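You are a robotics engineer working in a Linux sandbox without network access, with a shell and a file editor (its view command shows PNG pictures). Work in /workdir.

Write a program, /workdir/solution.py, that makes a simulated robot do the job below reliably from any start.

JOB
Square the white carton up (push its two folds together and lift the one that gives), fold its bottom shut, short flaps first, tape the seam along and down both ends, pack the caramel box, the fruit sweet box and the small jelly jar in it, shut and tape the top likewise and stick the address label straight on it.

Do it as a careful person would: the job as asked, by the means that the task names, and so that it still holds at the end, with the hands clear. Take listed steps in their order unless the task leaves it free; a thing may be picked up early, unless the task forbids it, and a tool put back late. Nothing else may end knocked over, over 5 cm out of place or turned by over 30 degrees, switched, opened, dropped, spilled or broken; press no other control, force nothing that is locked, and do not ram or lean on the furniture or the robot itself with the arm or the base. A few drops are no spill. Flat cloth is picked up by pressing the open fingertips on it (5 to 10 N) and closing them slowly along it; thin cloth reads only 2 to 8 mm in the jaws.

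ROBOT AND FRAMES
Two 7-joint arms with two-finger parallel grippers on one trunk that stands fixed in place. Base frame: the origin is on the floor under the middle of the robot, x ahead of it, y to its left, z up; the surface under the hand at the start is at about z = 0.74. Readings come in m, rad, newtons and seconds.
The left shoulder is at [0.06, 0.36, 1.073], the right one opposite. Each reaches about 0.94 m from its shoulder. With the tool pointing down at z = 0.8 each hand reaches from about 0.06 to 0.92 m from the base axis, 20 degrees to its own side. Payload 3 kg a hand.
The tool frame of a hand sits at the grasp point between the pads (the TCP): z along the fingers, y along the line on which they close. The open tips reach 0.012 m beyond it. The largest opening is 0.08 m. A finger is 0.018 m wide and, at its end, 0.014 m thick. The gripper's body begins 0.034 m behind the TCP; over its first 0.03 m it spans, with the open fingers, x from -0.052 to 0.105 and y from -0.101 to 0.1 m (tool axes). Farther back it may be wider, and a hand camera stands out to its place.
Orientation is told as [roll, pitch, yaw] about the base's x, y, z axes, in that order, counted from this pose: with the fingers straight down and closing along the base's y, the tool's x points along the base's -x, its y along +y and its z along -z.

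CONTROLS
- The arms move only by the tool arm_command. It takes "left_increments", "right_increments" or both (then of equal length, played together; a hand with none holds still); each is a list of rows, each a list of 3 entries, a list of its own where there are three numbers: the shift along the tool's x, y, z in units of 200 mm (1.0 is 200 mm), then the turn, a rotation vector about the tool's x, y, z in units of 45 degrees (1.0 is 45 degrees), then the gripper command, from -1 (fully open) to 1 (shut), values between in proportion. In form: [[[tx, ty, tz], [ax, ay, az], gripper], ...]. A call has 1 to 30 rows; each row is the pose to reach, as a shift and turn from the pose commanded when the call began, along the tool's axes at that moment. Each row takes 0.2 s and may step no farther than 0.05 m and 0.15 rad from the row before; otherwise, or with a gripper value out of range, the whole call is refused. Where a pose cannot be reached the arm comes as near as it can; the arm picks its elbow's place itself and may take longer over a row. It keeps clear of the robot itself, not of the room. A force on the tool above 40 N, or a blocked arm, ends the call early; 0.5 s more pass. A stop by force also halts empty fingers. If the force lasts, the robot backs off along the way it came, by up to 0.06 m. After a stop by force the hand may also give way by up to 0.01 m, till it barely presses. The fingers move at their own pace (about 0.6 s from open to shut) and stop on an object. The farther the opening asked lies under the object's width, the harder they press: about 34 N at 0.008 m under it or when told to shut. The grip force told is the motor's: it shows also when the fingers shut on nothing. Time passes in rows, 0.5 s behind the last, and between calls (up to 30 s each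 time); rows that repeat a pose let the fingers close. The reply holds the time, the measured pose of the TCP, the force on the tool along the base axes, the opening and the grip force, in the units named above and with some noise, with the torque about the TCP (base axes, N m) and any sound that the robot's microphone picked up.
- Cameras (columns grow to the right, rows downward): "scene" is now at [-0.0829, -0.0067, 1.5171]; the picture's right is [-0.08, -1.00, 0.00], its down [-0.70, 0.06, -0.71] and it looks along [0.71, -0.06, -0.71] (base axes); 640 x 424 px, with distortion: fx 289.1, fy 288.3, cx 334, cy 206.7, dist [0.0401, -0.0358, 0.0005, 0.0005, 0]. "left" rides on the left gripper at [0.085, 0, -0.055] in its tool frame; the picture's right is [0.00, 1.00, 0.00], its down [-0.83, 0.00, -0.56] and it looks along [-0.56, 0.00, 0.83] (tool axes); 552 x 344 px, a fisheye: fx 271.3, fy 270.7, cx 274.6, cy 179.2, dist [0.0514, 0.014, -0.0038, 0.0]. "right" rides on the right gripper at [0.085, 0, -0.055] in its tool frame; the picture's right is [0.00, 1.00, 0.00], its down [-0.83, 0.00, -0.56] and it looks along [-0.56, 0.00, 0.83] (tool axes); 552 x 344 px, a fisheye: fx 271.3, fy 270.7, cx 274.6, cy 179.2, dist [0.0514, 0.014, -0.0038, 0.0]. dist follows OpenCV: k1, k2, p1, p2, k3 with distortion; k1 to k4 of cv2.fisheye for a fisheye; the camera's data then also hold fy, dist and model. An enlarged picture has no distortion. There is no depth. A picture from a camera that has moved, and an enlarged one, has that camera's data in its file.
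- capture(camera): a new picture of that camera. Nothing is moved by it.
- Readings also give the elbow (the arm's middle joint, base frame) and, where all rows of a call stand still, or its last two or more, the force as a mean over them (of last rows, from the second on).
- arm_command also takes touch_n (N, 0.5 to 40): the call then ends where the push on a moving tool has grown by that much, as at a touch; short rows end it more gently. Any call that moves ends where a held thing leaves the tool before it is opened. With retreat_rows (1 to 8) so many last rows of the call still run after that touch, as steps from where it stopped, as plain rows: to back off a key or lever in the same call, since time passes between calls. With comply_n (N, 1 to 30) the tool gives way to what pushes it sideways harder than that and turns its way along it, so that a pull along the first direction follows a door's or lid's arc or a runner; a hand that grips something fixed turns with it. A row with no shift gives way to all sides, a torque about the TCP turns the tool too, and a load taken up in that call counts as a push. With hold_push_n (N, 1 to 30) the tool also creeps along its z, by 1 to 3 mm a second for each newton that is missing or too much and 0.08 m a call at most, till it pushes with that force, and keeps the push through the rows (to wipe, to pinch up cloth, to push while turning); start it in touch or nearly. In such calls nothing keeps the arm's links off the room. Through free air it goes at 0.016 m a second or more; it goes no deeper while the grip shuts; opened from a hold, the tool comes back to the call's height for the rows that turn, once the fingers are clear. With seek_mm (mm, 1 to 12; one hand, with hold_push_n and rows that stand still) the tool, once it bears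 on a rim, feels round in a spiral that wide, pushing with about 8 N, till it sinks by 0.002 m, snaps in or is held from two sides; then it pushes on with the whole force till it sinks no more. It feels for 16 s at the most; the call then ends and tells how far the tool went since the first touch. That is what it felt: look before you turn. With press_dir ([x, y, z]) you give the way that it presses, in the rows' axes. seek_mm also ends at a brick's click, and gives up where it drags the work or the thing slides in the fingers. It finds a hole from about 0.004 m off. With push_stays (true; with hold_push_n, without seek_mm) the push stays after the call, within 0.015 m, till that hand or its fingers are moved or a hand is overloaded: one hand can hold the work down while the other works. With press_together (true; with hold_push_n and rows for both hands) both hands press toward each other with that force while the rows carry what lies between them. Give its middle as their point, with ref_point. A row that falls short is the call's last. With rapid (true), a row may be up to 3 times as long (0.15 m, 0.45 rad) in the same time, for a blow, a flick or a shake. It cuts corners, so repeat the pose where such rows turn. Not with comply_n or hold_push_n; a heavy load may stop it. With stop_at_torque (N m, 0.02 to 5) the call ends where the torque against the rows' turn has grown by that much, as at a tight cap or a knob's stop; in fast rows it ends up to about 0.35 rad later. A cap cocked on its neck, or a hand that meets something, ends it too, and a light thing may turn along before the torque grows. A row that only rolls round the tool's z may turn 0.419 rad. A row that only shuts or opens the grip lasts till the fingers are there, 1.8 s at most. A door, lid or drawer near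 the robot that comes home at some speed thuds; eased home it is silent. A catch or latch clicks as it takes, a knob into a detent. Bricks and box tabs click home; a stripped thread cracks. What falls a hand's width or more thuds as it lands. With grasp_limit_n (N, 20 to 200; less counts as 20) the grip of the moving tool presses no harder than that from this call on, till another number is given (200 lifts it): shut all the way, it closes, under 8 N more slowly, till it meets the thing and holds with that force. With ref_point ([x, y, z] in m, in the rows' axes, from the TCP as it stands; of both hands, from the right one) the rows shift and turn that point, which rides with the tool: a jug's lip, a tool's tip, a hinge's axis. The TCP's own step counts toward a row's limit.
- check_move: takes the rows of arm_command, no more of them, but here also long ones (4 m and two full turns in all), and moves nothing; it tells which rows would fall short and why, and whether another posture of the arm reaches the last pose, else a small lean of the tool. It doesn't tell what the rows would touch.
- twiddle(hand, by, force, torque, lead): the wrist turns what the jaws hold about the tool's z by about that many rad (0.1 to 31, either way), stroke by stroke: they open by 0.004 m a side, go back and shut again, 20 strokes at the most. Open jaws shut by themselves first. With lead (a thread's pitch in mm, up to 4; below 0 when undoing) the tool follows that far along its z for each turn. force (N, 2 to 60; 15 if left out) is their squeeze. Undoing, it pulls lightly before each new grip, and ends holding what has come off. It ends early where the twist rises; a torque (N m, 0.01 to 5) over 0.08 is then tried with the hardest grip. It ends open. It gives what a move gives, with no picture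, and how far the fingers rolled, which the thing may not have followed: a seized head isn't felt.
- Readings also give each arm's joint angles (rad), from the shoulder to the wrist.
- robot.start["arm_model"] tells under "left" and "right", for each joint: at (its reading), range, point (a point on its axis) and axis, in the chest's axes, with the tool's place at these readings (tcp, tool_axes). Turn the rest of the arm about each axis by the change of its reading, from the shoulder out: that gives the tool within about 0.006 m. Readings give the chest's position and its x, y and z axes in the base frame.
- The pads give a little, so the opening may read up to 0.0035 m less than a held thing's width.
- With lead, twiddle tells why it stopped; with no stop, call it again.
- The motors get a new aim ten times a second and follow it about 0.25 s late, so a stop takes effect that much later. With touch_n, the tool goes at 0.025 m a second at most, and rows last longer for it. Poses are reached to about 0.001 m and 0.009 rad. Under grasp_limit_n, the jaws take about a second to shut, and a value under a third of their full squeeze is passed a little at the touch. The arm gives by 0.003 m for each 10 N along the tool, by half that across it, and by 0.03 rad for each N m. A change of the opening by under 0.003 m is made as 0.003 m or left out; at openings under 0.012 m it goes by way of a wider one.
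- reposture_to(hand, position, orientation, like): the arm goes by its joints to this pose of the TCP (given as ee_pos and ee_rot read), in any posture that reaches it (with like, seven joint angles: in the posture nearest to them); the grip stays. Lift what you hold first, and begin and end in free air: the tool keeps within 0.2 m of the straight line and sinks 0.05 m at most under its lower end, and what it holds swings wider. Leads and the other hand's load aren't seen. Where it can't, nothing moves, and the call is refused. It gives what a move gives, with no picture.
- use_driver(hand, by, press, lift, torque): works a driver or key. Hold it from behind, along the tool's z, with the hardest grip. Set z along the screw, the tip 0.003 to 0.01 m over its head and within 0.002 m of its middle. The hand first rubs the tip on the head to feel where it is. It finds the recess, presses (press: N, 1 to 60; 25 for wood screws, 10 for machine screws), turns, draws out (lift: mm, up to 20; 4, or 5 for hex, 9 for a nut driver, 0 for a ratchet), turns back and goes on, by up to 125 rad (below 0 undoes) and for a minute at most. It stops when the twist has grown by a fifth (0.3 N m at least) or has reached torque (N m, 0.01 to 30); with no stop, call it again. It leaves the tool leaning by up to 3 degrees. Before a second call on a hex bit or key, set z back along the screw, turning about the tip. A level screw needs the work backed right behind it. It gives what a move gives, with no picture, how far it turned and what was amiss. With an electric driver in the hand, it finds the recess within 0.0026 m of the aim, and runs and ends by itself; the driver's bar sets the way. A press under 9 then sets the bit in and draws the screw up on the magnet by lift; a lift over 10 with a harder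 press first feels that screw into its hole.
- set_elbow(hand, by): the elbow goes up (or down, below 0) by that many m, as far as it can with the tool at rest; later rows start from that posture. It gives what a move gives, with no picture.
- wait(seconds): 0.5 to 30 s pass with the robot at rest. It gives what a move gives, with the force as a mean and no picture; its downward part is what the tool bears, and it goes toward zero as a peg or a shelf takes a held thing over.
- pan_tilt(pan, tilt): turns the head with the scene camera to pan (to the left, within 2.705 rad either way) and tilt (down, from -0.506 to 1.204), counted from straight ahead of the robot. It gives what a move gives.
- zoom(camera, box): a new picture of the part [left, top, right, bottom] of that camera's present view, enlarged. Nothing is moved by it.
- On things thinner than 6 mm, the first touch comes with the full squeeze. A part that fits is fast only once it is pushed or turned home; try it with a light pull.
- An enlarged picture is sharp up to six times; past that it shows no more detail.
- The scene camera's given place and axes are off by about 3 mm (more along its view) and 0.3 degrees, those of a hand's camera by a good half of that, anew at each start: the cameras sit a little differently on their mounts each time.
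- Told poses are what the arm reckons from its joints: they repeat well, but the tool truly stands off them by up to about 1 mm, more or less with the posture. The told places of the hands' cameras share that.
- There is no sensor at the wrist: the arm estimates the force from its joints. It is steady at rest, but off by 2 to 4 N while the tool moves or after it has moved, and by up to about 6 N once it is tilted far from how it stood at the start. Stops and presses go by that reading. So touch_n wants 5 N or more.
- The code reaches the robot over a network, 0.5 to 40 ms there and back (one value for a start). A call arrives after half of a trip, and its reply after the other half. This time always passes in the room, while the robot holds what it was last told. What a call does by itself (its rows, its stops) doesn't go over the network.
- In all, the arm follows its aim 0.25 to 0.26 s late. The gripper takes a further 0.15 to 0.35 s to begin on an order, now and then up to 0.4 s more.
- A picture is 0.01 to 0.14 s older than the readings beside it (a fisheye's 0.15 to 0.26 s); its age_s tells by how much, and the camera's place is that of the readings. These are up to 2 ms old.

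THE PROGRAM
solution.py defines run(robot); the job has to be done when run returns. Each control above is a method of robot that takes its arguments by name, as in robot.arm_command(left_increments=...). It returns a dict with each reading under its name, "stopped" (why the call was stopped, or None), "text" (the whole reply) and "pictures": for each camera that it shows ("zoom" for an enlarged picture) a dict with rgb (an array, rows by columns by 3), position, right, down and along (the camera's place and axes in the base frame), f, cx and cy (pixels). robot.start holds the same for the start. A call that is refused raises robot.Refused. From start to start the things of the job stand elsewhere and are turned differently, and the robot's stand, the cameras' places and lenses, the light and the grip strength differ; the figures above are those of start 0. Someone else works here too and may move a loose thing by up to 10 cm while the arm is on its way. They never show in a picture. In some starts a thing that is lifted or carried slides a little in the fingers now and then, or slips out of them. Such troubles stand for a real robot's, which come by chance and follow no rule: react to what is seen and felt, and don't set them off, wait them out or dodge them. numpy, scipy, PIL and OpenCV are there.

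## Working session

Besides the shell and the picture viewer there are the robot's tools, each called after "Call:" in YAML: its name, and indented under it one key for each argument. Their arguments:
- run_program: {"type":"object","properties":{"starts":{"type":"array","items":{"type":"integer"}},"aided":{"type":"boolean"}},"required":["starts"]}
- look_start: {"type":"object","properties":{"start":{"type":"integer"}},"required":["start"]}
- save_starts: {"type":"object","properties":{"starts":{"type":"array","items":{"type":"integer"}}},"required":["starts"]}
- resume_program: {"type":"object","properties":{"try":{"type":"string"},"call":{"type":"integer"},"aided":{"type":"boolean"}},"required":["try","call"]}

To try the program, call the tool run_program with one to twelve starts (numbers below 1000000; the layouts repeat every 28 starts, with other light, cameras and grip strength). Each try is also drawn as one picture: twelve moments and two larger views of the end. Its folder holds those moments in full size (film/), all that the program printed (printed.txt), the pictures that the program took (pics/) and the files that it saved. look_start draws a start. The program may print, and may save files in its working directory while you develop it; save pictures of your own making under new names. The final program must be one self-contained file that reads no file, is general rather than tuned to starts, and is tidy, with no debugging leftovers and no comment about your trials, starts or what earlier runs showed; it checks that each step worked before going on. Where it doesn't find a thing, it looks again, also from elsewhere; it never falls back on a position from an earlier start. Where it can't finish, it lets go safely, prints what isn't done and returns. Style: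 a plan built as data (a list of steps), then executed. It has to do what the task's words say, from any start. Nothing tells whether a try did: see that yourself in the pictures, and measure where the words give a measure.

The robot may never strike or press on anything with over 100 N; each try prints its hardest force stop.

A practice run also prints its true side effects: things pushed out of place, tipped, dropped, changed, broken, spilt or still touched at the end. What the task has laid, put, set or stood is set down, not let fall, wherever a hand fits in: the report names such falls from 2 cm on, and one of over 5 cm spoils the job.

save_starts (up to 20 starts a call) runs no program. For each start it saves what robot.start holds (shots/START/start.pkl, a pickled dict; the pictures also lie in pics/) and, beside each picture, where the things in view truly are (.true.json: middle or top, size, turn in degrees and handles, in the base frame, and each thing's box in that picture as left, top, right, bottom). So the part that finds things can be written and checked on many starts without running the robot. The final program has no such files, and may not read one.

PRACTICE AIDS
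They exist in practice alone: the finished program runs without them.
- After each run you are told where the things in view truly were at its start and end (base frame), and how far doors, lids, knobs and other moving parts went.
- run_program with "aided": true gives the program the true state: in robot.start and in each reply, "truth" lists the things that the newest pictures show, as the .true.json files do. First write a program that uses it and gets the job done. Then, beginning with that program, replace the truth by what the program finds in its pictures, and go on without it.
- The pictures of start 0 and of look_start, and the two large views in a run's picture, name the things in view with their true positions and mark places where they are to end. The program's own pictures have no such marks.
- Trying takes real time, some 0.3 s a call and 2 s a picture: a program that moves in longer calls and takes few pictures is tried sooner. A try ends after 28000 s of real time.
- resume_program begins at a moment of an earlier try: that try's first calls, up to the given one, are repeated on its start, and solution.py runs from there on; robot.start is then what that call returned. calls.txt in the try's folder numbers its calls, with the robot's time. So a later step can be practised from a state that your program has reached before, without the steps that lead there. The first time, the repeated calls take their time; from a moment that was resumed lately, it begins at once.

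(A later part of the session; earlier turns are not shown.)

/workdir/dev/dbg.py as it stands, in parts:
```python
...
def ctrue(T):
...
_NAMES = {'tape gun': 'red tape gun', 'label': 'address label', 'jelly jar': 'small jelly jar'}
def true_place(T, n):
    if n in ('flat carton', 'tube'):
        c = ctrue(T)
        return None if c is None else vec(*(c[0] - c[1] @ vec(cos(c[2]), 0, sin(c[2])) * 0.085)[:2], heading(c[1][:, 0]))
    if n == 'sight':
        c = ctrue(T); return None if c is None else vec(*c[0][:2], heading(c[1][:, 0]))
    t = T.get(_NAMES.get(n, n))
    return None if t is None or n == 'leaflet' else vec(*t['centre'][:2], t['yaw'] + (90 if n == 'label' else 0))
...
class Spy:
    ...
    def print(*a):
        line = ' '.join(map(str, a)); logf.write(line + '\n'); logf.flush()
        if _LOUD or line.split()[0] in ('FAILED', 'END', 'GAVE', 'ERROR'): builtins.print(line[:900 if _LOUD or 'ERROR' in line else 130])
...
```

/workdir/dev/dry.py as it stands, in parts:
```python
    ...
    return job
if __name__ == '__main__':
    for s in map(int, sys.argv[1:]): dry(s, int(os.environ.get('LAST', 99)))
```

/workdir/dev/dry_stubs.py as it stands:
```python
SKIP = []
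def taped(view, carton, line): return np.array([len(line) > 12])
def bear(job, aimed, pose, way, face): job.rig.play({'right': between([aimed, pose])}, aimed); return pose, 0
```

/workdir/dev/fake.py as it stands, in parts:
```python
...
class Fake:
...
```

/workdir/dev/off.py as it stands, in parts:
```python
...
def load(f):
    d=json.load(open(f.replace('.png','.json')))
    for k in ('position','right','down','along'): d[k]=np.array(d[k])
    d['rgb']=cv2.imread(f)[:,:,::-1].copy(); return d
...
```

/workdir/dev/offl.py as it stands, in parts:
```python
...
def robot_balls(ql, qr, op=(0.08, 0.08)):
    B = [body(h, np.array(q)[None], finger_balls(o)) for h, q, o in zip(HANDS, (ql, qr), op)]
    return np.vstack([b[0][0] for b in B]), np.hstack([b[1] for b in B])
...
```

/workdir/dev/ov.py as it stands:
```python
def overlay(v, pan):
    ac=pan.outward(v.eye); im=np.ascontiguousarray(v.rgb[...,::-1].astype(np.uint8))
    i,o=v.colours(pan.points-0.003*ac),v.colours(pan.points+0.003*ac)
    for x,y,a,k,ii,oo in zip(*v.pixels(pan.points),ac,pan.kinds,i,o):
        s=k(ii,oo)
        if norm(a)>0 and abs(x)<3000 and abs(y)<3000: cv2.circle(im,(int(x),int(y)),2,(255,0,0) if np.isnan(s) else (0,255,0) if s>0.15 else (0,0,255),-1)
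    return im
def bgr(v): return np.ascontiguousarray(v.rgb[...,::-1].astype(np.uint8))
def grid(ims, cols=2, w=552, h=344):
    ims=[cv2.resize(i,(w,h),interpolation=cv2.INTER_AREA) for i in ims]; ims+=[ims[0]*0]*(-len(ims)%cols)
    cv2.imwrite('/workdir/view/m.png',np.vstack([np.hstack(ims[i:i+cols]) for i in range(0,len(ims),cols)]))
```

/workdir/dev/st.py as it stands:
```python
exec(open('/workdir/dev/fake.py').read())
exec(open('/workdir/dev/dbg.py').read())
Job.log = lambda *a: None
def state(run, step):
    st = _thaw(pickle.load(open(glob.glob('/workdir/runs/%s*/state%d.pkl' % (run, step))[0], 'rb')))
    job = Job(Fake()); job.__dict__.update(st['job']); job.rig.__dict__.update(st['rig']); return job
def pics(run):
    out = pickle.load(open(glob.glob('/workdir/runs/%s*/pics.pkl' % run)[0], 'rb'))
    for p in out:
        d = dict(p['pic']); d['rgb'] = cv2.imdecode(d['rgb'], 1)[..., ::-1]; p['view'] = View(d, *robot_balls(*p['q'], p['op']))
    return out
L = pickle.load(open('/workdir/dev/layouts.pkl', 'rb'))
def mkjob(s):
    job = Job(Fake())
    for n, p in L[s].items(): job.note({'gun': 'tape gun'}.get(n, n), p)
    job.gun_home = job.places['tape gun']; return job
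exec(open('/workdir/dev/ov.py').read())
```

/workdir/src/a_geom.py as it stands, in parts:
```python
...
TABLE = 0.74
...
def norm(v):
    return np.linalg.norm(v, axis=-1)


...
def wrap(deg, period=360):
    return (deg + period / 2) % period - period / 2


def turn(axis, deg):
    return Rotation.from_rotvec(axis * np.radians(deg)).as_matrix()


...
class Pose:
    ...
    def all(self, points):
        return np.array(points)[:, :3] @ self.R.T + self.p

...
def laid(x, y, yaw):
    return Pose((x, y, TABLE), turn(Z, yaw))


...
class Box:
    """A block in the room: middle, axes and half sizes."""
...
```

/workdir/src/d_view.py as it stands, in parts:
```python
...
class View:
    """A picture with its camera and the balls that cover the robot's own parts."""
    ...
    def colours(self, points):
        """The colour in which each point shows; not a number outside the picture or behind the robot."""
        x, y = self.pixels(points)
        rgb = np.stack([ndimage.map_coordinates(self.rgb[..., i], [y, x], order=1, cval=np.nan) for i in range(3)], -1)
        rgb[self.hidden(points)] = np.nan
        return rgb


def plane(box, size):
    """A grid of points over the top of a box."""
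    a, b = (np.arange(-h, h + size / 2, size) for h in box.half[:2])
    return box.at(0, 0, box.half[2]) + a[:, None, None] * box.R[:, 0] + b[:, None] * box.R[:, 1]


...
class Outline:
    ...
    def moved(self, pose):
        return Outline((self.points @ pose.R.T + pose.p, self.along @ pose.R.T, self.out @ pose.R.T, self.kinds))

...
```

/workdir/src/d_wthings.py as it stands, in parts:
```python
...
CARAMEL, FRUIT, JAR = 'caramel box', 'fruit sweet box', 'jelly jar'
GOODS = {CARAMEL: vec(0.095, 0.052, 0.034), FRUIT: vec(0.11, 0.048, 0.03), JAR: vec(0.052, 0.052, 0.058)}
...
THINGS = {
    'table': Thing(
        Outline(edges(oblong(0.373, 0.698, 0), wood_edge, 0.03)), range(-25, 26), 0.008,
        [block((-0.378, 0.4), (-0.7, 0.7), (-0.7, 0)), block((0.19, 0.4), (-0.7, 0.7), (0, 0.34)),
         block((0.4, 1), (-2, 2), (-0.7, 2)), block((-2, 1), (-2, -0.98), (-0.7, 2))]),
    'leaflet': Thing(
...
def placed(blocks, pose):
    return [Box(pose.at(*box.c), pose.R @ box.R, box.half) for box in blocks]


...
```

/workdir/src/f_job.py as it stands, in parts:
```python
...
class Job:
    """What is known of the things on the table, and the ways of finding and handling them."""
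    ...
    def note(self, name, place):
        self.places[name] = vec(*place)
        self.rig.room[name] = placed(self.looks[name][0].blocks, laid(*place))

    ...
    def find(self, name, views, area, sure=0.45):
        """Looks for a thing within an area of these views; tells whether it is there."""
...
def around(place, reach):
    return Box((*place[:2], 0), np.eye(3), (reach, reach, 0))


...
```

```bash
cd /workdir && ls runs/*/pics.pkl | sed 's/runs.//; s/.pics.pkl//' | tr '\n' ' '; cat dev/dbg.py | head -120; ls shots | tr '\n' ' '; df -h /workdir | tail -1
```

```text
041_start0 042_start0 043_start0 044_start0 045_start0 046_start0 047_start0 048_start0 049_start0 050_start0 051_start0 052_start0 053_start0 054_start1 054_start2 054_start3 054_start4 055_start1 056_start0 057_start1 057_start3 057_start4 057_start8 058_start8 059_start8 060_start8 061_start8 062_start10 062_start15 062_start19 062_start2 062_start4 062_start7 063_start10 063_start15 063_start19 063_start2 063_start23 063_start4 064_start10 064_start15 064_start19 064_start2 064_start23 064_start4 065_start10 065_start15 065_start23 066_start10 067_start10 068_start10 068_start15 068_start19 068_start2 068_start23 068_start4 069_start1 069_start10 069_start11 069_start12 069_start15 069_start2 069_start20 069_start23 069_start5 069_start9 070_start23 071_start23 072_start23 073_start23 074_start23 075_start0 076_start0 077_start23 078_start33 078_start34 078_start37 078_start40 078_start41 078_start42 078_start44 078_start45 078_start46 078_start49 078_start50 078_start51 079_start34 080_start34 081_start34 082_start34 083_start34 084_start34 086_start44 087_start40 087_start52 087_start53 087_start54 087_start55 087_start56 087_start57 087_start58 087_start59 087_start60 087_start61 087_start64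 # ---- dev helpers
import time as _time, os as _os, pickle as _pk, base64 as _b64, traceback as _tb, zlib as _zl
np.set_printoptions(suppress=True, linewidth=250, precision=4)
_TRIES = 3
def truth(rep): return {t['name']: t for t in rep.get('truth', [])}
def ang(T):
    return ' '.join('%s=%.0f' % (''.join(w[0] for w in t['name'].split()[2:4]), t['now']) for t in sorted(T.values(), key=lambda t: t['name'].split()[::-1]) if 'now' in t and 'flap' in t['name'] and abs(t['now']) > 1.5 and abs(t['now'] - 90.3) > 0.6)
def ctrue(T):
    th = 90.0
    for n, f in (('left wall', 0), ('right wall', 0), ('back wall', 1)):
        if 'white carton ' + n in T: th = T['white carton ' + n]['now']; th = 180 - th if f else th
    e = vec(cos(th), 0, sin(th)); nr = vec(sin(th), 0, -cos(th))
    mid = {'front': -e * 0.085 - Z * 0.00175, 'back': e * 0.085 + Z * 0.00175, 'right': X * 0.12 + nr * 0.00175, 'left': -X * 0.12 - nr * 0.00175}
    M, P = [], []
    for n, t in T.items():
        wd = n.split()
        if n == 'white carton': M.append(mid['front']); P.append(t['centre'])
        elif wd[-1] == 'wall':
            M.append(mid[wd[2]]); P.append(t['centre'])
            M.append({'right': X * 0.12 - e * 0.085, 'back': X * 0.12 + e * 0.085, 'left': -X * 0.12 + e * 0.085}[wd[2]]); P.append(t['pivot'])
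        elif wd[-1] == 'flap':
            M.append(mid[wd[2]] + Y * (0.0495 if wd[2] in ('left', 'right') else 0.053) * (1 if wd[3] == 'top' else -1)); P.append(t['pivot'])
    if len(M) < 4: return None
    M, P = np.array(M), np.array(P)
    R = Rotation.align_vectors(P - P.mean(0), M - M.mean(0))[0].as_matrix()
    return P.mean(0) - R @ M.mean(0), R, th
_NAMES = {'tape gun': 'red tape gun', 'label': 'address label', 'jelly jar': 'small jelly jar'}
def true_place(T, n):
    if n in ('flat carton', 'tube'):
        c = ctrue(T)
        return None if c is None else vec(*(c[0] - c[1] @ vec(cos(c[2]), 0, sin(c[2])) * 0.085)[:2], heading(c[1][:, 0]))
    if n == 'sight':
        c = ctrue(T); return None if c is None else vec(*c[0][:2], heading(c[1][:, 0]))
    t = T.get(_NAMES.get(n, n))
    return None if t is None or n == 'leaflet' else vec(*t['centre'][:2], t['yaw'] + (90 if n == 'label' else 0))
def perr(x, t, n=''):
    return '' if t is None else 'ERR %.0f,%.0f/%.1f' % (*(1000 * (x[:2] - t[:2])), 0 if 'jar' in n else wrap(x[2] - t[2], 180))
class Spy:
    def __init__(s, r, n=0): s.r = r; s.start = r.start; s.Refused = r.Refused; s.T = truth(r.start); s.now = dict(s.T); s.n = n; s.pics = []; s.last = r.start; s.tag = ''; s.inhand = {}; s.rest = {}; s.job = namedtuple('J', 'held')({})
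    def watch(s):
        for n in ('caramel box', 'fruit sweet box', 'small jelly jar', 'red tape gun', 'address label', 'white carton', 'label feeder'):
            t = s.now.get(n)
            if t is None: continue
            hand = [h for h, (m, _) in s.job.held.items() if _NAMES.get(m, m) == n]
            if hand:
                R = Rotation.from_euler('xyz', s.last[hand[0] + '_ee_rot']).as_matrix() @ DOWN
                loc = 1000 * (np.array(t['centre']) - s.last[hand[0] + '_ee_pos']) @ R
                if n in s.inhand and norm(loc - s.inhand[n]) > (6 if 'tape the' in s.tag else 3): print('  !SLIP #%d' % s.n, n, s.inhand[n].round(), loc.round(), t['yaw'], t.get('tilt')); s.inhand[n] = loc
                s.inhand.setdefault(n, loc); s.rest.pop(n, None)
            else:
                s.inhand.pop(n, None)
                busy = (n == 'white carton' and 'carton' in s.tag) or ('label' in n and 'label' in s.tag)
                if n in s.rest and norm(s.rest[n] - t['centre']) > 0.02 and not busy and abs(t['centre'][2] - s.rest[n][2] - 0.1) > 0.03: print('  !MOVED #%d' % s.n, n, s.rest[n], t['centre'], t['yaw'], t.get('tilt'))
                s.rest[n] = np.array(t['centre'])
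    def closest(s):
        q = [np.array(s.last[h + '_joint angles']) for h in HANDS]
        (a, ra), (b, rb) = (body(h, x[None], finger_balls(s.last[h + '_grip_width'])) for h, x in zip(HANDS, q))
        d = norm(a[0][:, None] - b[0][None]) - ra[:, None] - rb
        return [(*map(int, np.unravel_index(k, d.shape)), round(1000 * d.flat[k])) for k in np.argsort(d, None)[:3]], q[0].round(3).tolist(), q[1].round(3).tolist()
    def __getattr__(s, n):
        def f(**kw):
            try: rep = getattr(s.r, n)(**kw)
            except s.r.Refused as e: print('  REFUSED', n, str(e)[:200]); raise
            s.n += 1
            if truth(rep): s.now = truth(rep)
            if truth(rep) and 'left_ee_pos' in rep: s.last = rep
            if truth(rep): s.watch()
            s.T.update(s.now)
            if 'time' in rep and 'left_joint angles' in rep: s.last = rep
            if n in ('capture', 'zoom'):
                p = dict(list(rep['pictures'].values())[0]); p['rgb'] = cv2.imencode('.jpg', np.asarray(p['rgb'])[..., ::-1], [1, 97, 7, 0x111111])[1]
                s.pics.append(dict(pic=p, cam=kw['camera'], n=s.n, tag=s.tag, T=dict(s.T), q=[s.last[h + '_joint angles'] for h in HANDS], op=[s.last[h + '_grip_width'] for h in HANDS], rep={k: v for k, v in s.last.items() if 'ee_' in k}))
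            if rep.get('stopped') and 'as much as was asked' not in rep['stopped']: print('  STOP #%d' % s.n, rep['stopped'][:160])
            if n == 'arm_command':
                note = ' '.join(l for l in rep['text'].split('\n') if l and not any(l.startswith(k) for k in ('time', 'left_', 'right_', 'chest', 'head pan')))
                if any(k in note for k in ('short', 'reach', 'limit', 'clear', 'blocked', 'left the', 'slid', 'slip')) and not rep.get('stopped'): print('  NOTE #%d' % s.n, note[:170], s.closest())
                s.note = note
            if rep.get('sound'): print('  SOUND #%d' % s.n, rep['sound'])
            if n == 'reposture_to':
                d = np.abs(np.array(rep[kw['hand'] + '_joint angles']) - kw['like']).max()
                if d > 0.25: print('  reposture off by %.2f' % d)
            return rep
        return f
def _freeze(o):
    if isinstance(o, (Box, Pose, Carton)): return ('@', type(o).__name__, _freeze({k: v for k, v in o.__dict__.items() if k != 'at'}))
    if isinstance(o, Layout): return ('@L', list(o))
    if isinstance(o, dict): return {k: _freeze(v) for k, v in o.items()}
    if isinstance(o, (list, tuple)): return type(o)(_freeze(v) for v in o)
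    return o
def _thaw(o):
    if isinstance(o, tuple) and len(o) == 2 and isinstance(o[0], str) and o[0] == '@L': return Layout(*o[1])
    if isinstance(o, tuple) and len(o) == 3 and isinstance(o[0], str) and o[0] == '@':
        x = object.__new__(globals()[o[1]]); x.__dict__.update(_thaw(o[2]))
        if o[1] == 'Carton': x = Carton(x.place, BOTTOM_UP if x.pose.p[2] > 0.9 else UPRIGHT, x.short, x.long)
        return x
    if isinstance(o, dict): return {k: _thaw(v) for k, v in o.items()}
    if isinstance(o, (list, tuple)): return type(o)(_thaw(v) for v in o)
    return o
def _log(job, tag, *a):
    rig = job.rig; spy = rig.robot; T = spy.now
    if tag == 'find': print('  find %s %s %.2f %.2f' % (a[0], np.round(a[1], 3), a[2], a[3]), perr(a[1], true_place(spy.T, a[0]), a[0])); return
    if tag == 'bench': return
    c = ctrue(T); C = job.carton.pose.R if job.carton else np.eye(3)
    out = [' #%d' % spy.n, tag, *[np.round(x, 4) if isinstance(x, (float, np.ndarray)) else x for x in a]]
    if tag in ('sight', 'tube', 'confirm'): out = out[:2] + [a[0][:2].round(3), a[0][2:].round(1), '%.2f' % a[1], perr(a[0], true_place(T, tag.replace('confirm', 'sight')))]
    else: out += ['F', (rig.force('left') @ C).round(0), (rig.force('right') @ C).round(0)]
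    if c is not None: out += [ang(T), 'th=%.1f c=%s yaw=%.1f tilt=%.1f' % (c[2], c[0].round(3), heading(c[1][:, 0]), np.degrees(np.arccos(min(1, np.abs(c[1][2]).max()))))]
    print(' '.join(' '.join(map(str, out)).split()))
Job.log = _log
Rig.force = lambda s, h: np.array(s.reading[h + '_ft_force'])
def _gunlog(job):
    rig = job.rig; g = rig.pose('right') @ GUN_GRIP.inverse(); T = rig.robot.now
    out = 'rol %s w=%.1f' % ((1000 * (job.carton.pose.inverse().at(*g.at(*GUN_ROLLER)))).round(0), 1000 * rig.width('right'))
    out += ' G=%.0f' % rig.reading['right_grasp_force']
    out += ' M=%.2f' % (rig.reading['right_torque'] @ job.carton.w)
    if 'red tape gun' in T: out += ' off %s' % (1000 * (g.inverse().at(*T['red tape gun']['centre']) - Z * 0.029)).round(0)
    return out
Job.gunlog = _gunlog
def _labellog(job):
    t = job.rig.robot.now.get('address label')
0 1 10 11 12 13 14 15 16 17 18 19 2 20 21 22 23 24 25 26 27 3 4 5 6 7 8 9 /dev/vda        252G  3.9G   78G   5% /
```

```bash
cd /workdir && export OMP_NUM_THREADS=1 && cat dev/fake.py | head -20 && cat > dev/mkset.py <<'EOF'
exec(open('/workdir/dev/st.py').read())
import os, re
seen = {}
for f in sorted(glob.glob('/workdir/runs/*/pics.pkl')):
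    run = f.split('/')[-2]; s = int(run.split('start')[1])
    raw = pickle.load(open(f, 'rb'))
    if len(raw) > len(seen.get(s, (0, []))[1]) and raw[0]['n'] < 12 and 'q' in raw[0]: seen[s] = run, raw
out = []
for s, (run, raw) in sorted(seen.items()):
    keep = [dict(p, start=s, run=run, i=i) for i, p in enumerate(raw)]
    print(s, run, len(keep))
    out += keep
pickle.dump(out, open('/workdir/dev/set.pkl', 'wb'))
EOF
python3 dev/mkset.py | tr '\n' ';'; ls -la dev/set.pkl
```

```text
exec(open('/workdir/dev/offl.py').read())
np.set_printoptions(suppress=True, linewidth=200)
class Fake:
    def wait(s, **k): return {'left_joint angles': [-0.5, -0.3, 0, 2.4, 0, 1, 0], 'right_joint angles': [-0.5, -0.3, 0, 2.4, 0, 1, 0], 'left_grip_width': 0.08, 'right_grip_width': 0.08}
def best(rig, h, path, ign=('carton', 'arm')):
    f = rig.postures(h, path, ign)
    return (np.minimum(f[0][1] - Q_LOW, Q_HIGH - f[0][1]).min(), f[0][1]) if f else (-1, None)
from PIL import Image, ImageDraw
def draw(rig, qs, name='view/m.png', views=((-90, 90), (180, 10), (-60, 25)), S=420):
    """qs: list of {hand: q}; one row of views each."""
    W = 440; im = Image.new('RGB', (W * len(views), W * len(qs)), 'white')
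    for r, q in enumerate(qs):
        for k, (az, el) in enumerate(views):
            sub = Image.new('RGB', (W, W), 'white'); d = ImageDraw.Draw(sub)
            if el == 90: right, up, to = -Y, X, Z
            else: to = vec(cos(az) * cos(el), sin(az) * cos(el), sin(el)); right = unit(np.cross(Z, to)); up = np.cross(to, right)
            P = lambda p: (W / 2 + S * 0.8 * (p - vec(0.45, 0, 1.05)) @ right, W / 2 - S * 0.8 * (p - vec(0.45, 0, 1.05)) @ up)
            for b in [b for n in rig.room for b in rig.room[n] if b.half.max() < 0.9]:
                for i in range(8):
                    s = np.array([(i >> j & 1) * 2 - 1 for j in range(3)])
0 041_start0 13;1 069_start1 88;2 069_start2 104;3 057_start3 51;4 068_start4 95;5 069_start5 38;7 062_start7 91;8 057_start8 41;9 069_start9 49;10 068_start10 97;11 069_start11 85;12 069_start12 9;15 069_start15 84;19 068_start19 92;20 069_start20 76;23 069_start23 48;33 078_start33 93;34 078_start34 29;37 078_start37 86;40 078_start40 47;41 078_start41 81;42 078_start42 80;44 086_start44 74;45 078_start45 82;46 078_start46 89;49 078_start49 88;50 078_start50 84;51 078_start51 76;52 087_start52 87;53 087_start53 74;54 087_start54 91;55 087_start55 51;56 087_start56 64;57 087_start57 89;58 087_start58 89;59 087_start59 86;60 087_start60 76;61 087_start61 92;64 087_start64 79;-rw-r--r-- 1 agent agent 278130597 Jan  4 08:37 dev/set.pkl
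```

```bash
cd /workdir && export OMP_NUM_THREADS=1 && cat > dev/cases.py <<'EOF'
exec(open('/workdir/dev/st.py').read())
S = pickle.load(open('/workdir/dev/set.pkl', 'rb'))
def mkview(p):
    d = dict(p['pic']); d['rgb'] = cv2.imdecode(d['rgb'], 1)[..., ::-1]; return View(d, *robot_balls(*p['q'], p['op']))
cases = []
tags = {}
for p in S:
    v = mkview(p)
    for n in (CARAMEL, FRUIT, JAR, 'tape gun', 'label', 'flat carton'):
        t = p['T'].get(_NAMES.get(n, 'white carton' if n == 'flat carton' else n))
        tp = true_place(p['T'], n)
        if t is None or tp is None: continue
        z = {CARAMEL: .757, FRUIT: .755, JAR: .769, 'tape gun': .769, 'label': .815, 'flat carton': .742}[n]
        if abs(t['centre'][2] - z) > 0.003: continue
        if n == 'flat carton' and ctrue(p['T'])[2] > 6: continue
        key = {'tape gun': 'gun', 'flat carton': 'carton'}.get(n, n)
        if not (p['n'] < 14 and p['cam'] == 'scene' or key in p['tag'] or ('clear' in p['tag'] and n in GOODS)): continue
        o = THINGS[n].outline.moved(laid(*tp))
        vis = np.isfinite(v.colours(o.points)).all(1).mean()
        far = norm(laid(*tp).p - v.eye)
        if vis < 0.8 or (p['cam'] != 'scene' and far > 0.42): continue
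        cases.append(dict(p=p, name=n, tp=tp, vis=vis, far=far, res=far / v.data['f']))
from collections import Counter
print(Counter((c['name'], c['p']['cam'] == 'scene') for c in cases)); print(set(p['tag'] for p in S))
pickle.dump(cases, open('/workdir/dev/cases.pkl', 'wb'))
EOF
python3 dev/cases.py
```

```text
Counter({('tape gun', False): 116, ('caramel box', True): 110, ('flat carton', True): 109, ('jelly jar', True): 87, ('fruit sweet box', True): 83, ('label', True): 82, ('tape gun', True): 71, ('caramel box', False): 50, ('jelly jar', False): 34, ('fruit sweet box', False): 27, ('label', False): 27, ('flat carton', False): 3})
{'tape the bottom', 'look the table over', 'pack the jelly jar', 'fold the long top flaps', 'set the tape gun aside', 'slide the tape gun back', 'take the tape gun', 'square the carton', 'check the label', 'fold the short top flaps', 'check the bottom tape', 'take the label', 'set the goods aside', 'pack the caramel box', 'pack the fruit sweet box', 'turn the carton upright', 'tape the top', 'put the tape gun down', 'fold the short bottom flaps', 'stick the label on', 'press the label down', 'slide the flat carton clear', 'put the tape gun down again', 'open the carton', 'check the top tape', 'check that it stands upright', 'fetch the tape gun', 'slide the parcel aside', 'slide the flat carton between the hands', 'fold the long bottom flaps', 'take the tape gun again'}
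```

```bash
cd /workdir && export OMP_NUM_THREADS=1 && cat > /tmp/c1.py <<'EOF'
exec(open('/workdir/dev/st.py').read())
cases = pickle.load(open('/workdir/dev/cases.pkl', 'rb'))
def mkview(p):
    d = dict(p['pic']); d['rgb'] = cv2.imdecode(d['rgb'], 1)[..., ::-1]; return View(d, *robot_balls(*p['q'], p['op']))
ims = []; done = set()
for c in cases:
    if c['name'] != CARAMEL or c['res'] > 0.0026: continue
    k = (c['p']['start'], c['p']['cam'] == 'scene')
    if k in done: continue
    done.add(k)
    v = mkview(c['p'])
    g = plane(Box((*c['tp'][:2], TABLE + 0.034), turn(Z, c['tp'][2] + 90), (0.045, 0.065, 0)), 0.001)
    im = np.ascontiguousarray(np.nan_to_num(v.colours(g))[:90, :130, ::-1].astype(np.uint8))
    cv2.putText(im, '%d%s' % (k[0], c['p']['cam'][0]), (2, 12), 0, 0.4, (255, 0, 0), 1)
    ims.append(im)
grid(ims, 9, 130, 90); print(len(ims))
EOF
python3 /tmp/c1.py
```

```text
68
```

View /workdir/view/m.png

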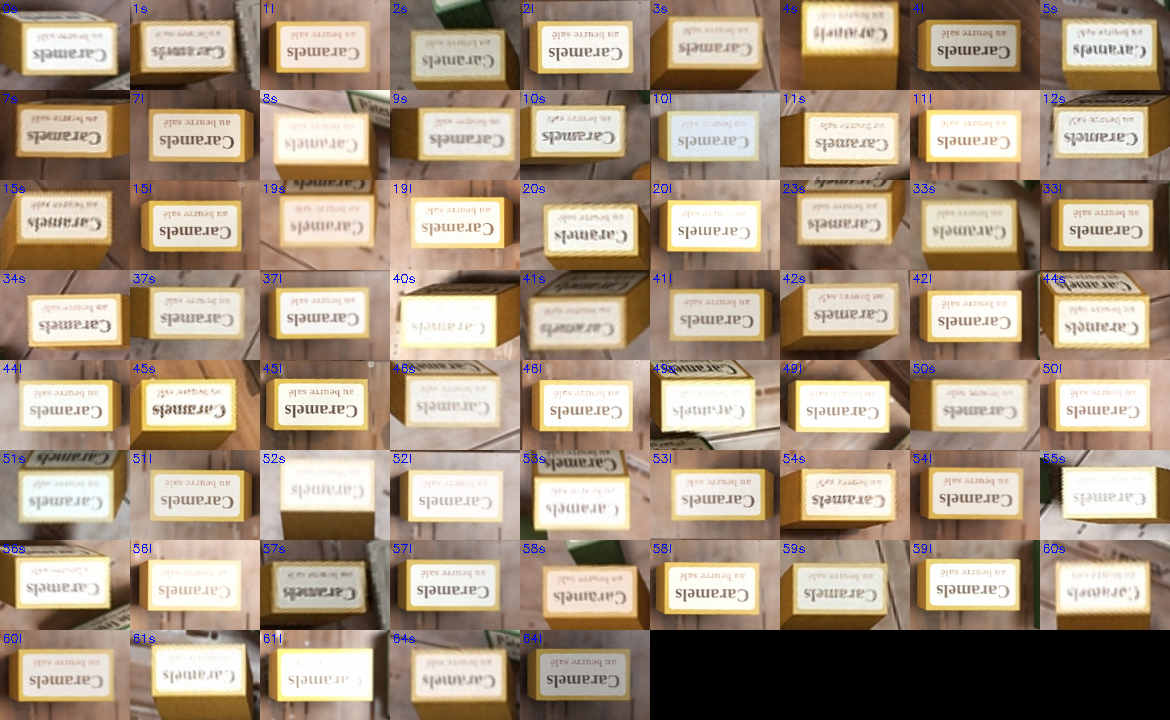

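```bash
cd /workdir && export OMP_NUM_THREADS=1 && cat > /tmp/c1.py <<'EOF'
exec(open('/workdir/dev/st.py').read())
cases = pickle.load(open('/workdir/dev/cases.pkl', 'rb'))
def mkview(p):
    d = dict(p['pic']); d['rgb'] = cv2.imdecode(d['rgb'], 1)[..., ::-1]; return View(d, *robot_balls(*p['q'], p['op']))
out = []
for name, h, hx, W in ((FRUIT, .03, .065, 130), (JAR, .058, .039, 78)):
  ims = []; done = set()
  for c in cases:
    if c['name'] != name or c['res'] > 0.0026: continue
    k = (c['p']['start'], c['p']['cam'] == 'scene')
    if k in done: continue
    done.add(k)
    v = mkview(c['p'])
    g = plane(Box((*c['tp'][:2], TABLE + h), turn(Z, c['tp'][2] + 90), (0.036, hx, 0)), 0.001)
    im = np.ascontiguousarray(np.nan_to_num(v.colours(g))[:72, :W, ::-1].astype(np.uint8))
    cv2.putText(im, '%d%s' % (k[0], c['p']['cam'][0]), (2, 12), 0, 0.4, (255, 0, 0), 1)
    ims.append(im)
  grid(ims, 1170 // W, W, 72); out.append(cv2.imread('/workdir/view/m.png'))
cv2.imwrite('/workdir/view/m.png', np.vstack(out))
EOF
python3 /tmp/c1.py
```

```text
(no output)
```

View /workdir/view/m.png

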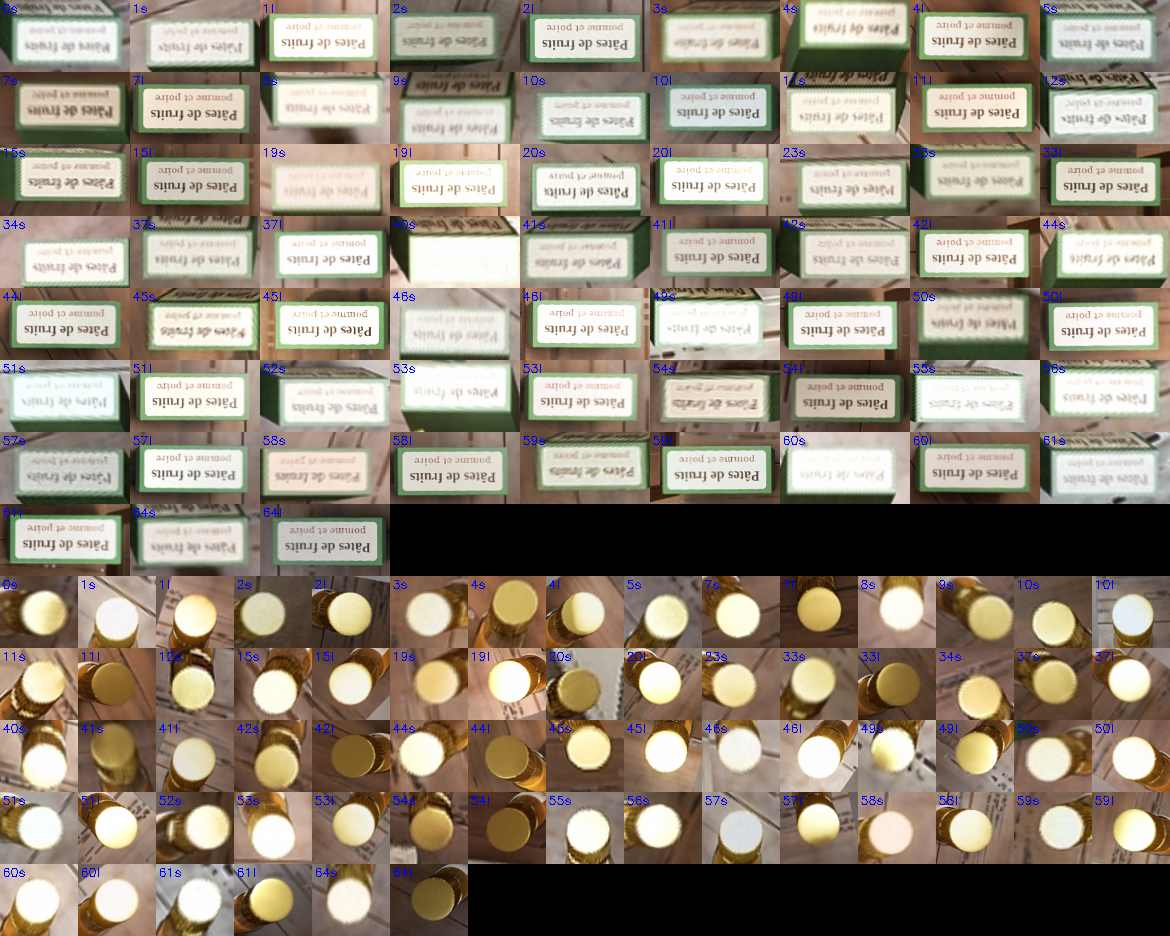

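```bash
cd /workdir && export OMP_NUM_THREADS=1 && grep -n "\.outline\|looks\|THINGS\[" src/*.py dev/dry_stubs.py | cut -c1-170; cat dev/offl.py; cat > dev/bench.py <<'EOF'
exec(open('/workdir/dev/st.py').read())
import sys
cases = pickle.load(open('/workdir/dev/cases.pkl', 'rb'))
def mkview(p):
    d = dict(p['pic']); d['rgb'] = cv2.imdecode(d['rgb'], 1)[..., ::-1]; return View(d, *robot_balls(*p['q'], p['op']))
def run(name, show=0.75, neg=True):
    rows = []
    for c in cases:
        if c['name'] != name or c['res'] > 0.0026: continue
        v = mkview(c['p']); job = Job(Fake()); got = []
        job.log = lambda tag, *a: got.append(a)
        for n in THINGS:
            if n not in ('table', 'leaflet', name):
                t = true_place(c['p']['T'], n)
                if t is not None and (n != 'flat carton' or ctrue(c['p']['T'])[2] < 6): job.note(n, t)
        job.find(name, [v], around(c['tp'] + (0.01, -0.02, 0), 0.13))
        _, place, score, share = got[-1]
        e = 1000 * norm(place[:2] - c['tp'][:2]); a = 0 if name == JAR else abs(wrap(place[2] - c['tp'][2], 180))
        fs = fh = 0
        if neg:
            job.rig.room['carton'] = [Box(b.c, b.R, b.half + (0.012, 0.012, 0)) for b in placed(THINGS[name].blocks, laid(*c['tp']))]
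            job.find(name, [v], around(c['tp'], 0.13)); fs, fh = got[-1][2:]
        rows.append((c['p']['cam'] == 'scene', score, share, e, a, fs, fh))
        if score < show or share < 0.6 or e > (12 if rows[-1][0] else 3.5) or a > 3 or (fs > 0.45 and fh > 0.4):
            print(' ', c['p']['start'], c['p']['i'], c['p']['cam'], '%.2f %.2f err %.1f %.1f  false %.2f %.2f' % rows[-1][1:])
    r = np.array(rows, float)
    for k in (0, 1):
        x = r[r[:, 0] == k]
        if len(x): print(name, 'scene' if k else 'hand', len(x), 'score', np.percentile(x[:, 1], [0, 10, 50]).round(2), 'share', np.percentile(x[:, 2], [0, 10, 50]).round(2), 'err', np.percentile(x[:, 3], [50, 90, 100]).round(1), 'false', np.percentile(x[:, 5], [50, 90, 100]).round(2), np.percentile(x[:, 6], [50, 90, 100]).round(2))
if __name__ == '__main__':
    for n in sys.argv[1:]: run({'c': CARAMEL, 'f': FRUIT, 'j': JAR, 'g': 'tape gun', 'l': 'label', 'k': 'flat carton'}[n], 0.65)
EOF
time python3 dev/bench.py c f j
```

```text
src/d_wthings.py:52:    range(-180, 180, 3), 0.003, [Box(box.c * (1, -1, 1), box.R, box.half) for box in THINGS['tape gun'].blocks])
src/f_job.py:5:# What can be carried: its width in the jaws, the grip that it bears, the turn after which it looks the same, balls that cover it.
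src/f_job.py:23:        self.looks = {name: [thing] for name, thing in THINGS.items()}
src/f_job.py:33:        self.rig.room[name] = placed(self.looks[name][0].blocks, laid(*place))
src/f_job.py:46:        place, score, view, thing = max(((*spot(view, thing.outline, area, thing.yaws, thing.cell, others), view, thing)
src/f_job.py:47:                                         for view in views for thing in self.looks[name]), key=lambda found: found[1])
src/f_job.py:48:        place, share = fit([view], lambda *at: thing.outline.moved(laid(*at)), place, vec(0.01, 0.01, 5))
src/f_job.py:52:        self.looks[name].sort(key=lambda look: look is not thing)
src/f_job.py:84:        self.looks[name] = [THINGS[name], *FALLEN.get(name, [])]
src/f_job.py:88:        del self.looks[name][1:]
src/f_job.py:101:        """Takes the hand to a thing and looks at it from there, till it lies as expected; gives the path that was chosen."""
src/f_job.py:239:        """Lifts the hands clear of whatever they are near, takes them aside, and looks for what they have lost."""
src/g_steps.py:22:    return placed(THINGS['tape gun'].blocks, laid(*place))
src/g_steps.py:289:    place, share = fit([rig.view(hand) for hand in HANDS], lambda *at: THINGS['flat carton'].outline.moved(laid(*at)),
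src/g_steps.py:453:        if job.looks['tape gun'][0] is OVERTURNED_GUN:
src/g_steps.py:524:    (slid, _), share = max((fit([view], lambda x, z: THINGS['tape gun'].outline.moved(gun + gun.R @ (x, 0, z)), (guess, 0), vec(0.01, 0.005))
import json, glob, pickle, os, sys, time
exec(''.join(open(f).read() for f in sorted(glob.glob('/workdir/src/*.py'))))
np.set_printoptions(suppress=True, linewidth=200)
from PIL import Image
def loadpic(f):
    d = json.load(open(f[:-4] + '.json')); d['rgb'] = np.array(Image.open(f).convert('RGB')); return d
def robot_balls(ql, qr, op=(0.08, 0.08)):
    B = [body(h, np.array(q)[None], finger_balls(o)) for h, q, o in zip(HANDS, (ql, qr), op)]
    return np.vstack([b[0][0] for b in B]), np.hstack([b[1] for b in B])
def startview(s, cam='scene'):
    d = pickle.load(open(f'/workdir/shots/{s}/start.pkl', 'rb'))
    return View(d['pictures'][cam], *robot_balls(d['left_joint angles'], d['right_joint angles']))
def T0(s):
    T = {}
    for c in ['scene', 'left', 'right']:
        for t in json.load(open(f'/workdir/shots/{s}/pics/000_{c}.true.json'))['things']: T.setdefault(t['name'], t)
    return T
def u8(a): return np.ascontiguousarray(np.nan_to_num(a).clip(0, 255).astype(np.uint8))
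def sheet(ims, cols, name='view/m.png', labels=None):
    H = max(i.shape[0] for i in ims); W = max(i.shape[1] for i in ims)
    out = np.zeros((-(-len(ims) // cols) * H, cols * W, 3), np.uint8)
    for k, im in enumerate(ims):
        im = u8(im if im.ndim == 3 else np.dstack([im] * 3))
        if labels is not None: cv2.putText(im, str(labels[k]), (3, 12), 0, 0.42, (255, 255, 0), 1)
        out[k // cols * H:k // cols * H + im.shape[0], k % cols * W:k % cols * W + im.shape[1]] = im
    Image.fromarray(out).save('/workdir/' + name)
  2 1 scene 0.84 0.62 err 15.2 1.4  false 0.16 0.34
  3 1 scene 0.73 0.56 err 4.3 1.1  false 0.05 0.09
  4 1 scene 0.96 0.97 err 19.3 0.1  false 0.24 0.38
  8 1 scene 0.49 0.50 err 8.1 0.0  false 0.08 0.38
  10 47 left 0.54 0.44 err 7.2 0.4  false 0.03 0.00
  12 1 scene 0.70 0.53 err 3.7 0.6  false 0.10 0.28
  12 4 scene 0.69 0.66 err 5.0 3.4  false 0.10 0.31
  12 7 scene 0.69 0.50 err 3.9 0.0  false 0.07 0.41
  19 1 scene 0.53 0.62 err 8.5 0.0  false 0.02 0.03
  19 47 left 0.79 1.00 err 3.5 0.0  false 0.03 0.09
  34 1 scene 0.70 0.84 err 13.9 1.0  false 0.20 0.31
  37 1 scene 0.63 0.84 err 3.5 0.3  false 0.14 0.34
  37 49 left 0.88 1.00 err 3.7 0.5  false 0.06 0.12
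  40 1 scene 0.52 0.50 err 2.0 0.5  false 0.07 0.16
  41 1 scene 0.54 0.53 err 4.6 1.5  false 0.12 0.12
  45 45 left 0.98 1.00 err 4.5 0.2  false 0.12 0.28
  46 1 scene 0.38 0.50 err 11.0 0.4  false 0.09 0.16
  49 1 scene 0.63 0.50 err 11.7 0.3  false 0.22 0.47
  50 1 scene 0.57 0.97 err 6.1 0.4  false 0.08 0.03
  50 42 left 0.63 0.75 err 2.9 0.2  false 0.12 0.03
  50 43 left 0.37 0.50 err 8.0 0.4  false 0.14 0.09
  50 45 scene 0.55 0.53 err 8.1 0.8  false 0.05 0.09
  50 47 left 0.61 0.81 err 1.5 0.3  false 0.10 0.03
  51 1 scene 0.60 0.66 err 6.3 0.8  false 0.30 0.41
  52 1 scene 0.35 0.34 err 8.9 0.3  false 0.01 0.06
  52 43 left 0.39 0.28 err 7.2 0.7  false 0.16 0.16
  52 45 scene 0.49 0.50 err 6.2 0.1  false 0.06 0.06
  52 47 left 0.30 0.47 err 6.9 0.3  false 0.15 0.12
  52 49 scene 0.49 0.50 err 6.2 0.1  false 0.06 0.06
  52 55 left 0.33 0.44 err 7.1 0.3  false 0.16 0.16
  52 57 scene 0.48 0.50 err 6.5 0.3  false 0.05 0.06
  52 59 left 0.40 0.44 err 7.8 0.3  false 0.15 0.12
  52 61 scene 0.48 0.50 err 6.5 0.1  false 0.06 0.06
  52 63 left 0.38 0.44 err 7.7 0.3  false 0.15 0.16
  52 65 scene 0.50 0.50 err 6.4 0.1  false 0.06 0.06
  52 67 left 0.40 0.38 err 7.8 0.4  false 0.15 0.09
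  52 69 scene 0.49 0.50 err 6.2 0.1  false 0.05 0.06
  52 71 left 0.41 0.41 err 6.7 0.3  false 0.15 0.16
  52 73 scene 0.49 0.50 err 6.4 0.3  false 0.06 0.06
  52 75 left 0.33 0.44 err 7.3 0.2  false 0.16 0.16
  52 77 scene 0.49 0.50 err 6.4 0.1  false 0.06 0.06
  52 79 left 0.33 0.47 err 7.9 0.2  false 0.15 0.16
  52 81 scene 0.49 0.50 err 6.3 0.2  false 0.05 0.06
  53 1 scene 0.61 0.50 err 9.2 0.5  false 0.04 0.22
  55 1 scene 0.55 0.50 err 8.5 0.2  false 0.14 0.12
  56 1 scene 0.80 0.53 err 2.4 0.1  false 0.13 0.44
  56 40 left 0.41 0.50 err 6.5 0.2  false 0.06 0.16
  56 42 scene 0.45 0.50 err 11.6 0.3  false 0.13 0.19
  56 48 left 0.35 0.50 err 6.5 0.4  false 0.05 0.03
  56 50 scene 0.44 0.50 err 11.5 0.2  false 0.14 0.34
  56 56 left 0.34 0.31 err 6.5 0.2  false 0.05 0.38
  56 58 scene 0.45 0.50 err 11.3 0.1  false 0.13 0.38
  57 1 scene 0.81 0.53 err 10.2 0.4  false 0.15 0.28
  58 46 left 0.87 1.00 err 4.8 0.2  false 0.05 0.03
  59 1 scene 0.74 0.53 err 7.2 0.3  false 0.11 0.12
  60 1 scene 0.47 0.59 err 7.5 0.8  false 0.07 0.06
  61 1 scene 0.67 0.50 err 7.4 0.9  false 0.06 0.19
  61 46 left 0.55 0.31 err 2.9 4.5  false 0.04 0.31
  64 1 scene 0.59 0.53 err 9.2 0.9  false 0.09 0.12
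  64 41 left 0.69 0.91 err 3.8 0.5  false 0.06 0.12
caramel box hand 50 score [0.3  0.35 0.84] share [0.28 0.43 0.94] err [2.8 7.3 8. ] false [0.07 0.15 0.17] [0.12 0.35 0.44]
caramel box scene 55 score [0.35 0.47 0.65] share [0.34 0.5  0.53] err [ 6.6 11.5 19.3] false [0.09 0.19 0.3 ] [0.19 0.41 0.53]
  1 1 scene 0.69 0.62 err 12.7 0.7  false 0.24 0.24
  2 1 scene 1.00 1.00 err 13.2 0.3  false 0.09 0.29
  4 1 scene 0.87 0.97 err 15.7 1.1  false 0.03 0.09
  8 1 scene 0.63 0.56 err 8.7 0.9  false 0.04 0.12
  9 1 scene 0.84 0.94 err 12.2 0.8  false 0.06 0.12
  10 51 left 0.93 0.85 err 4.2 0.3  false 0.15 0.15
  11 1 scene 0.59 0.74 err 3.6 0.0  false 0.04 0.06
  19 1 scene 0.47 0.53 err 10.6 0.6  false 0.06 0.06
  19 51 left 0.74 0.85 err 4.3 0.2  false 0.03 0.03
  34 1 scene 0.81 0.94 err 15.7 0.4  false 0.27 0.26
  40 1 scene 0.27 0.50 err 4.8 0.0  false 0.05 0.18
  45 49 left 0.93 1.00 err 3.8 0.2  false 0.08 0.12
  46 1 scene 0.50 0.59 err 10.1 0.5  false 0.07 0.03
  49 1 scene 0.67 0.56 err 11.2 0.4  false 0.04 0.09
  52 1 scene 0.79 0.53 err 9.7 2.5  false 0.03 0.09
  53 1 scene 0.69 0.59 err 4.8 0.6  false 0.07 0.00
  58 50 left 1.00 1.00 err 3.9 0.3  false 0.10 0.15
  60 1 scene 0.57 0.47 err 6.8 0.2  false 0.06 0.03
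fruit sweet box hand 27 score [0.74 0.93 0.96] share [0.85 1.   1.  ] err [1.7 3.9 4.3] false [0.08 0.11 0.15] [0.09 0.15 0.24]
fruit sweet box scene 42 score [0.27 0.59 0.82] share [0.47 0.56 0.88] err [ 6.7 12.1 15.7] false [0.06 0.09 0.27] [0.09 0.17 0.29]
  1 1 scene 0.96 0.96 err 6.3 0.0  false 0.56 0.54
  2 55 scene 0.98 1.00 err 15.2 0.0  false 0.39 0.71
  4 1 scene 1.00 1.00 err 12.9 0.0  false 0.40 0.67
  7 1 scene 1.00 1.00 err 4.7 0.0  false 0.48 0.58
  9 1 scene 1.00 1.00 err 15.8 0.0  false 0.31 0.67
  10 1 scene 1.00 1.00 err 10.8 0.0  false 0.60 0.88
  11 45 left 0.97 1.00 err 3.9 0.0  false 0.24 0.50
  19 56 left 0.96 1.00 err 5.0 0.0  false 0.88 0.54
  19 57 left 1.00 0.96 err 4.0 0.0  false 0.79 0.58
  20 46 left 1.00 1.00 err 3.9 0.0  false 0.83 0.58
  34 1 scene 1.00 1.00 err 13.5 0.0  false 0.26 0.54
  37 57 left 1.00 1.00 err 4.5 0.0  false 0.42 0.58
  41 2 scene 1.00 1.00 err 12.1 0.0  false 0.30 0.50
  45 53 left 1.00 1.00 err 5.6 0.0  false 0.13 0.21
  49 54 left 1.00 1.00 err 3.5 0.0  false 0.77 0.54
  52 1 scene 1.00 1.00 err 12.2 0.0  false 0.06 0.21
  53 47 left 1.00 1.00 err 4.6 0.0  false 0.36 0.54
  57 1 scene 0.82 0.62 err 36.9 0.0  false 0.55 0.58
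  57 55 left 0.99 1.00 err 4.2 0.0  false 0.28 0.50
  58 54 left 1.00 1.00 err 5.1 0.0  false 0.23 0.12
  59 52 left 1.00 1.00 err 3.6 0.0  false 0.30 0.50
  60 1 scene 0.95 1.00 err 2.7 0.0  false 0.50 0.62
  64 50 left 1.00 1.00 err 4.1 0.0  false 0.10 0.29
jelly jar hand 34 score [0.81 0.97 1.  ] share [0.96 1.   1.  ] err [3.  4.6 5.6] false [0.16 0.66 0.88] [0.31 0.58 0.71]
jelly jar scene 45 score [0.82 0.97 1.  ] share [0.62 1.   1.  ] err [ 7.6 12.6 36.9] false [0.27 0.47 0.6 ] [0.62 0.79 0.88]
real	0m19.707s
user	0m19.522s
sys	0m0.093s
```

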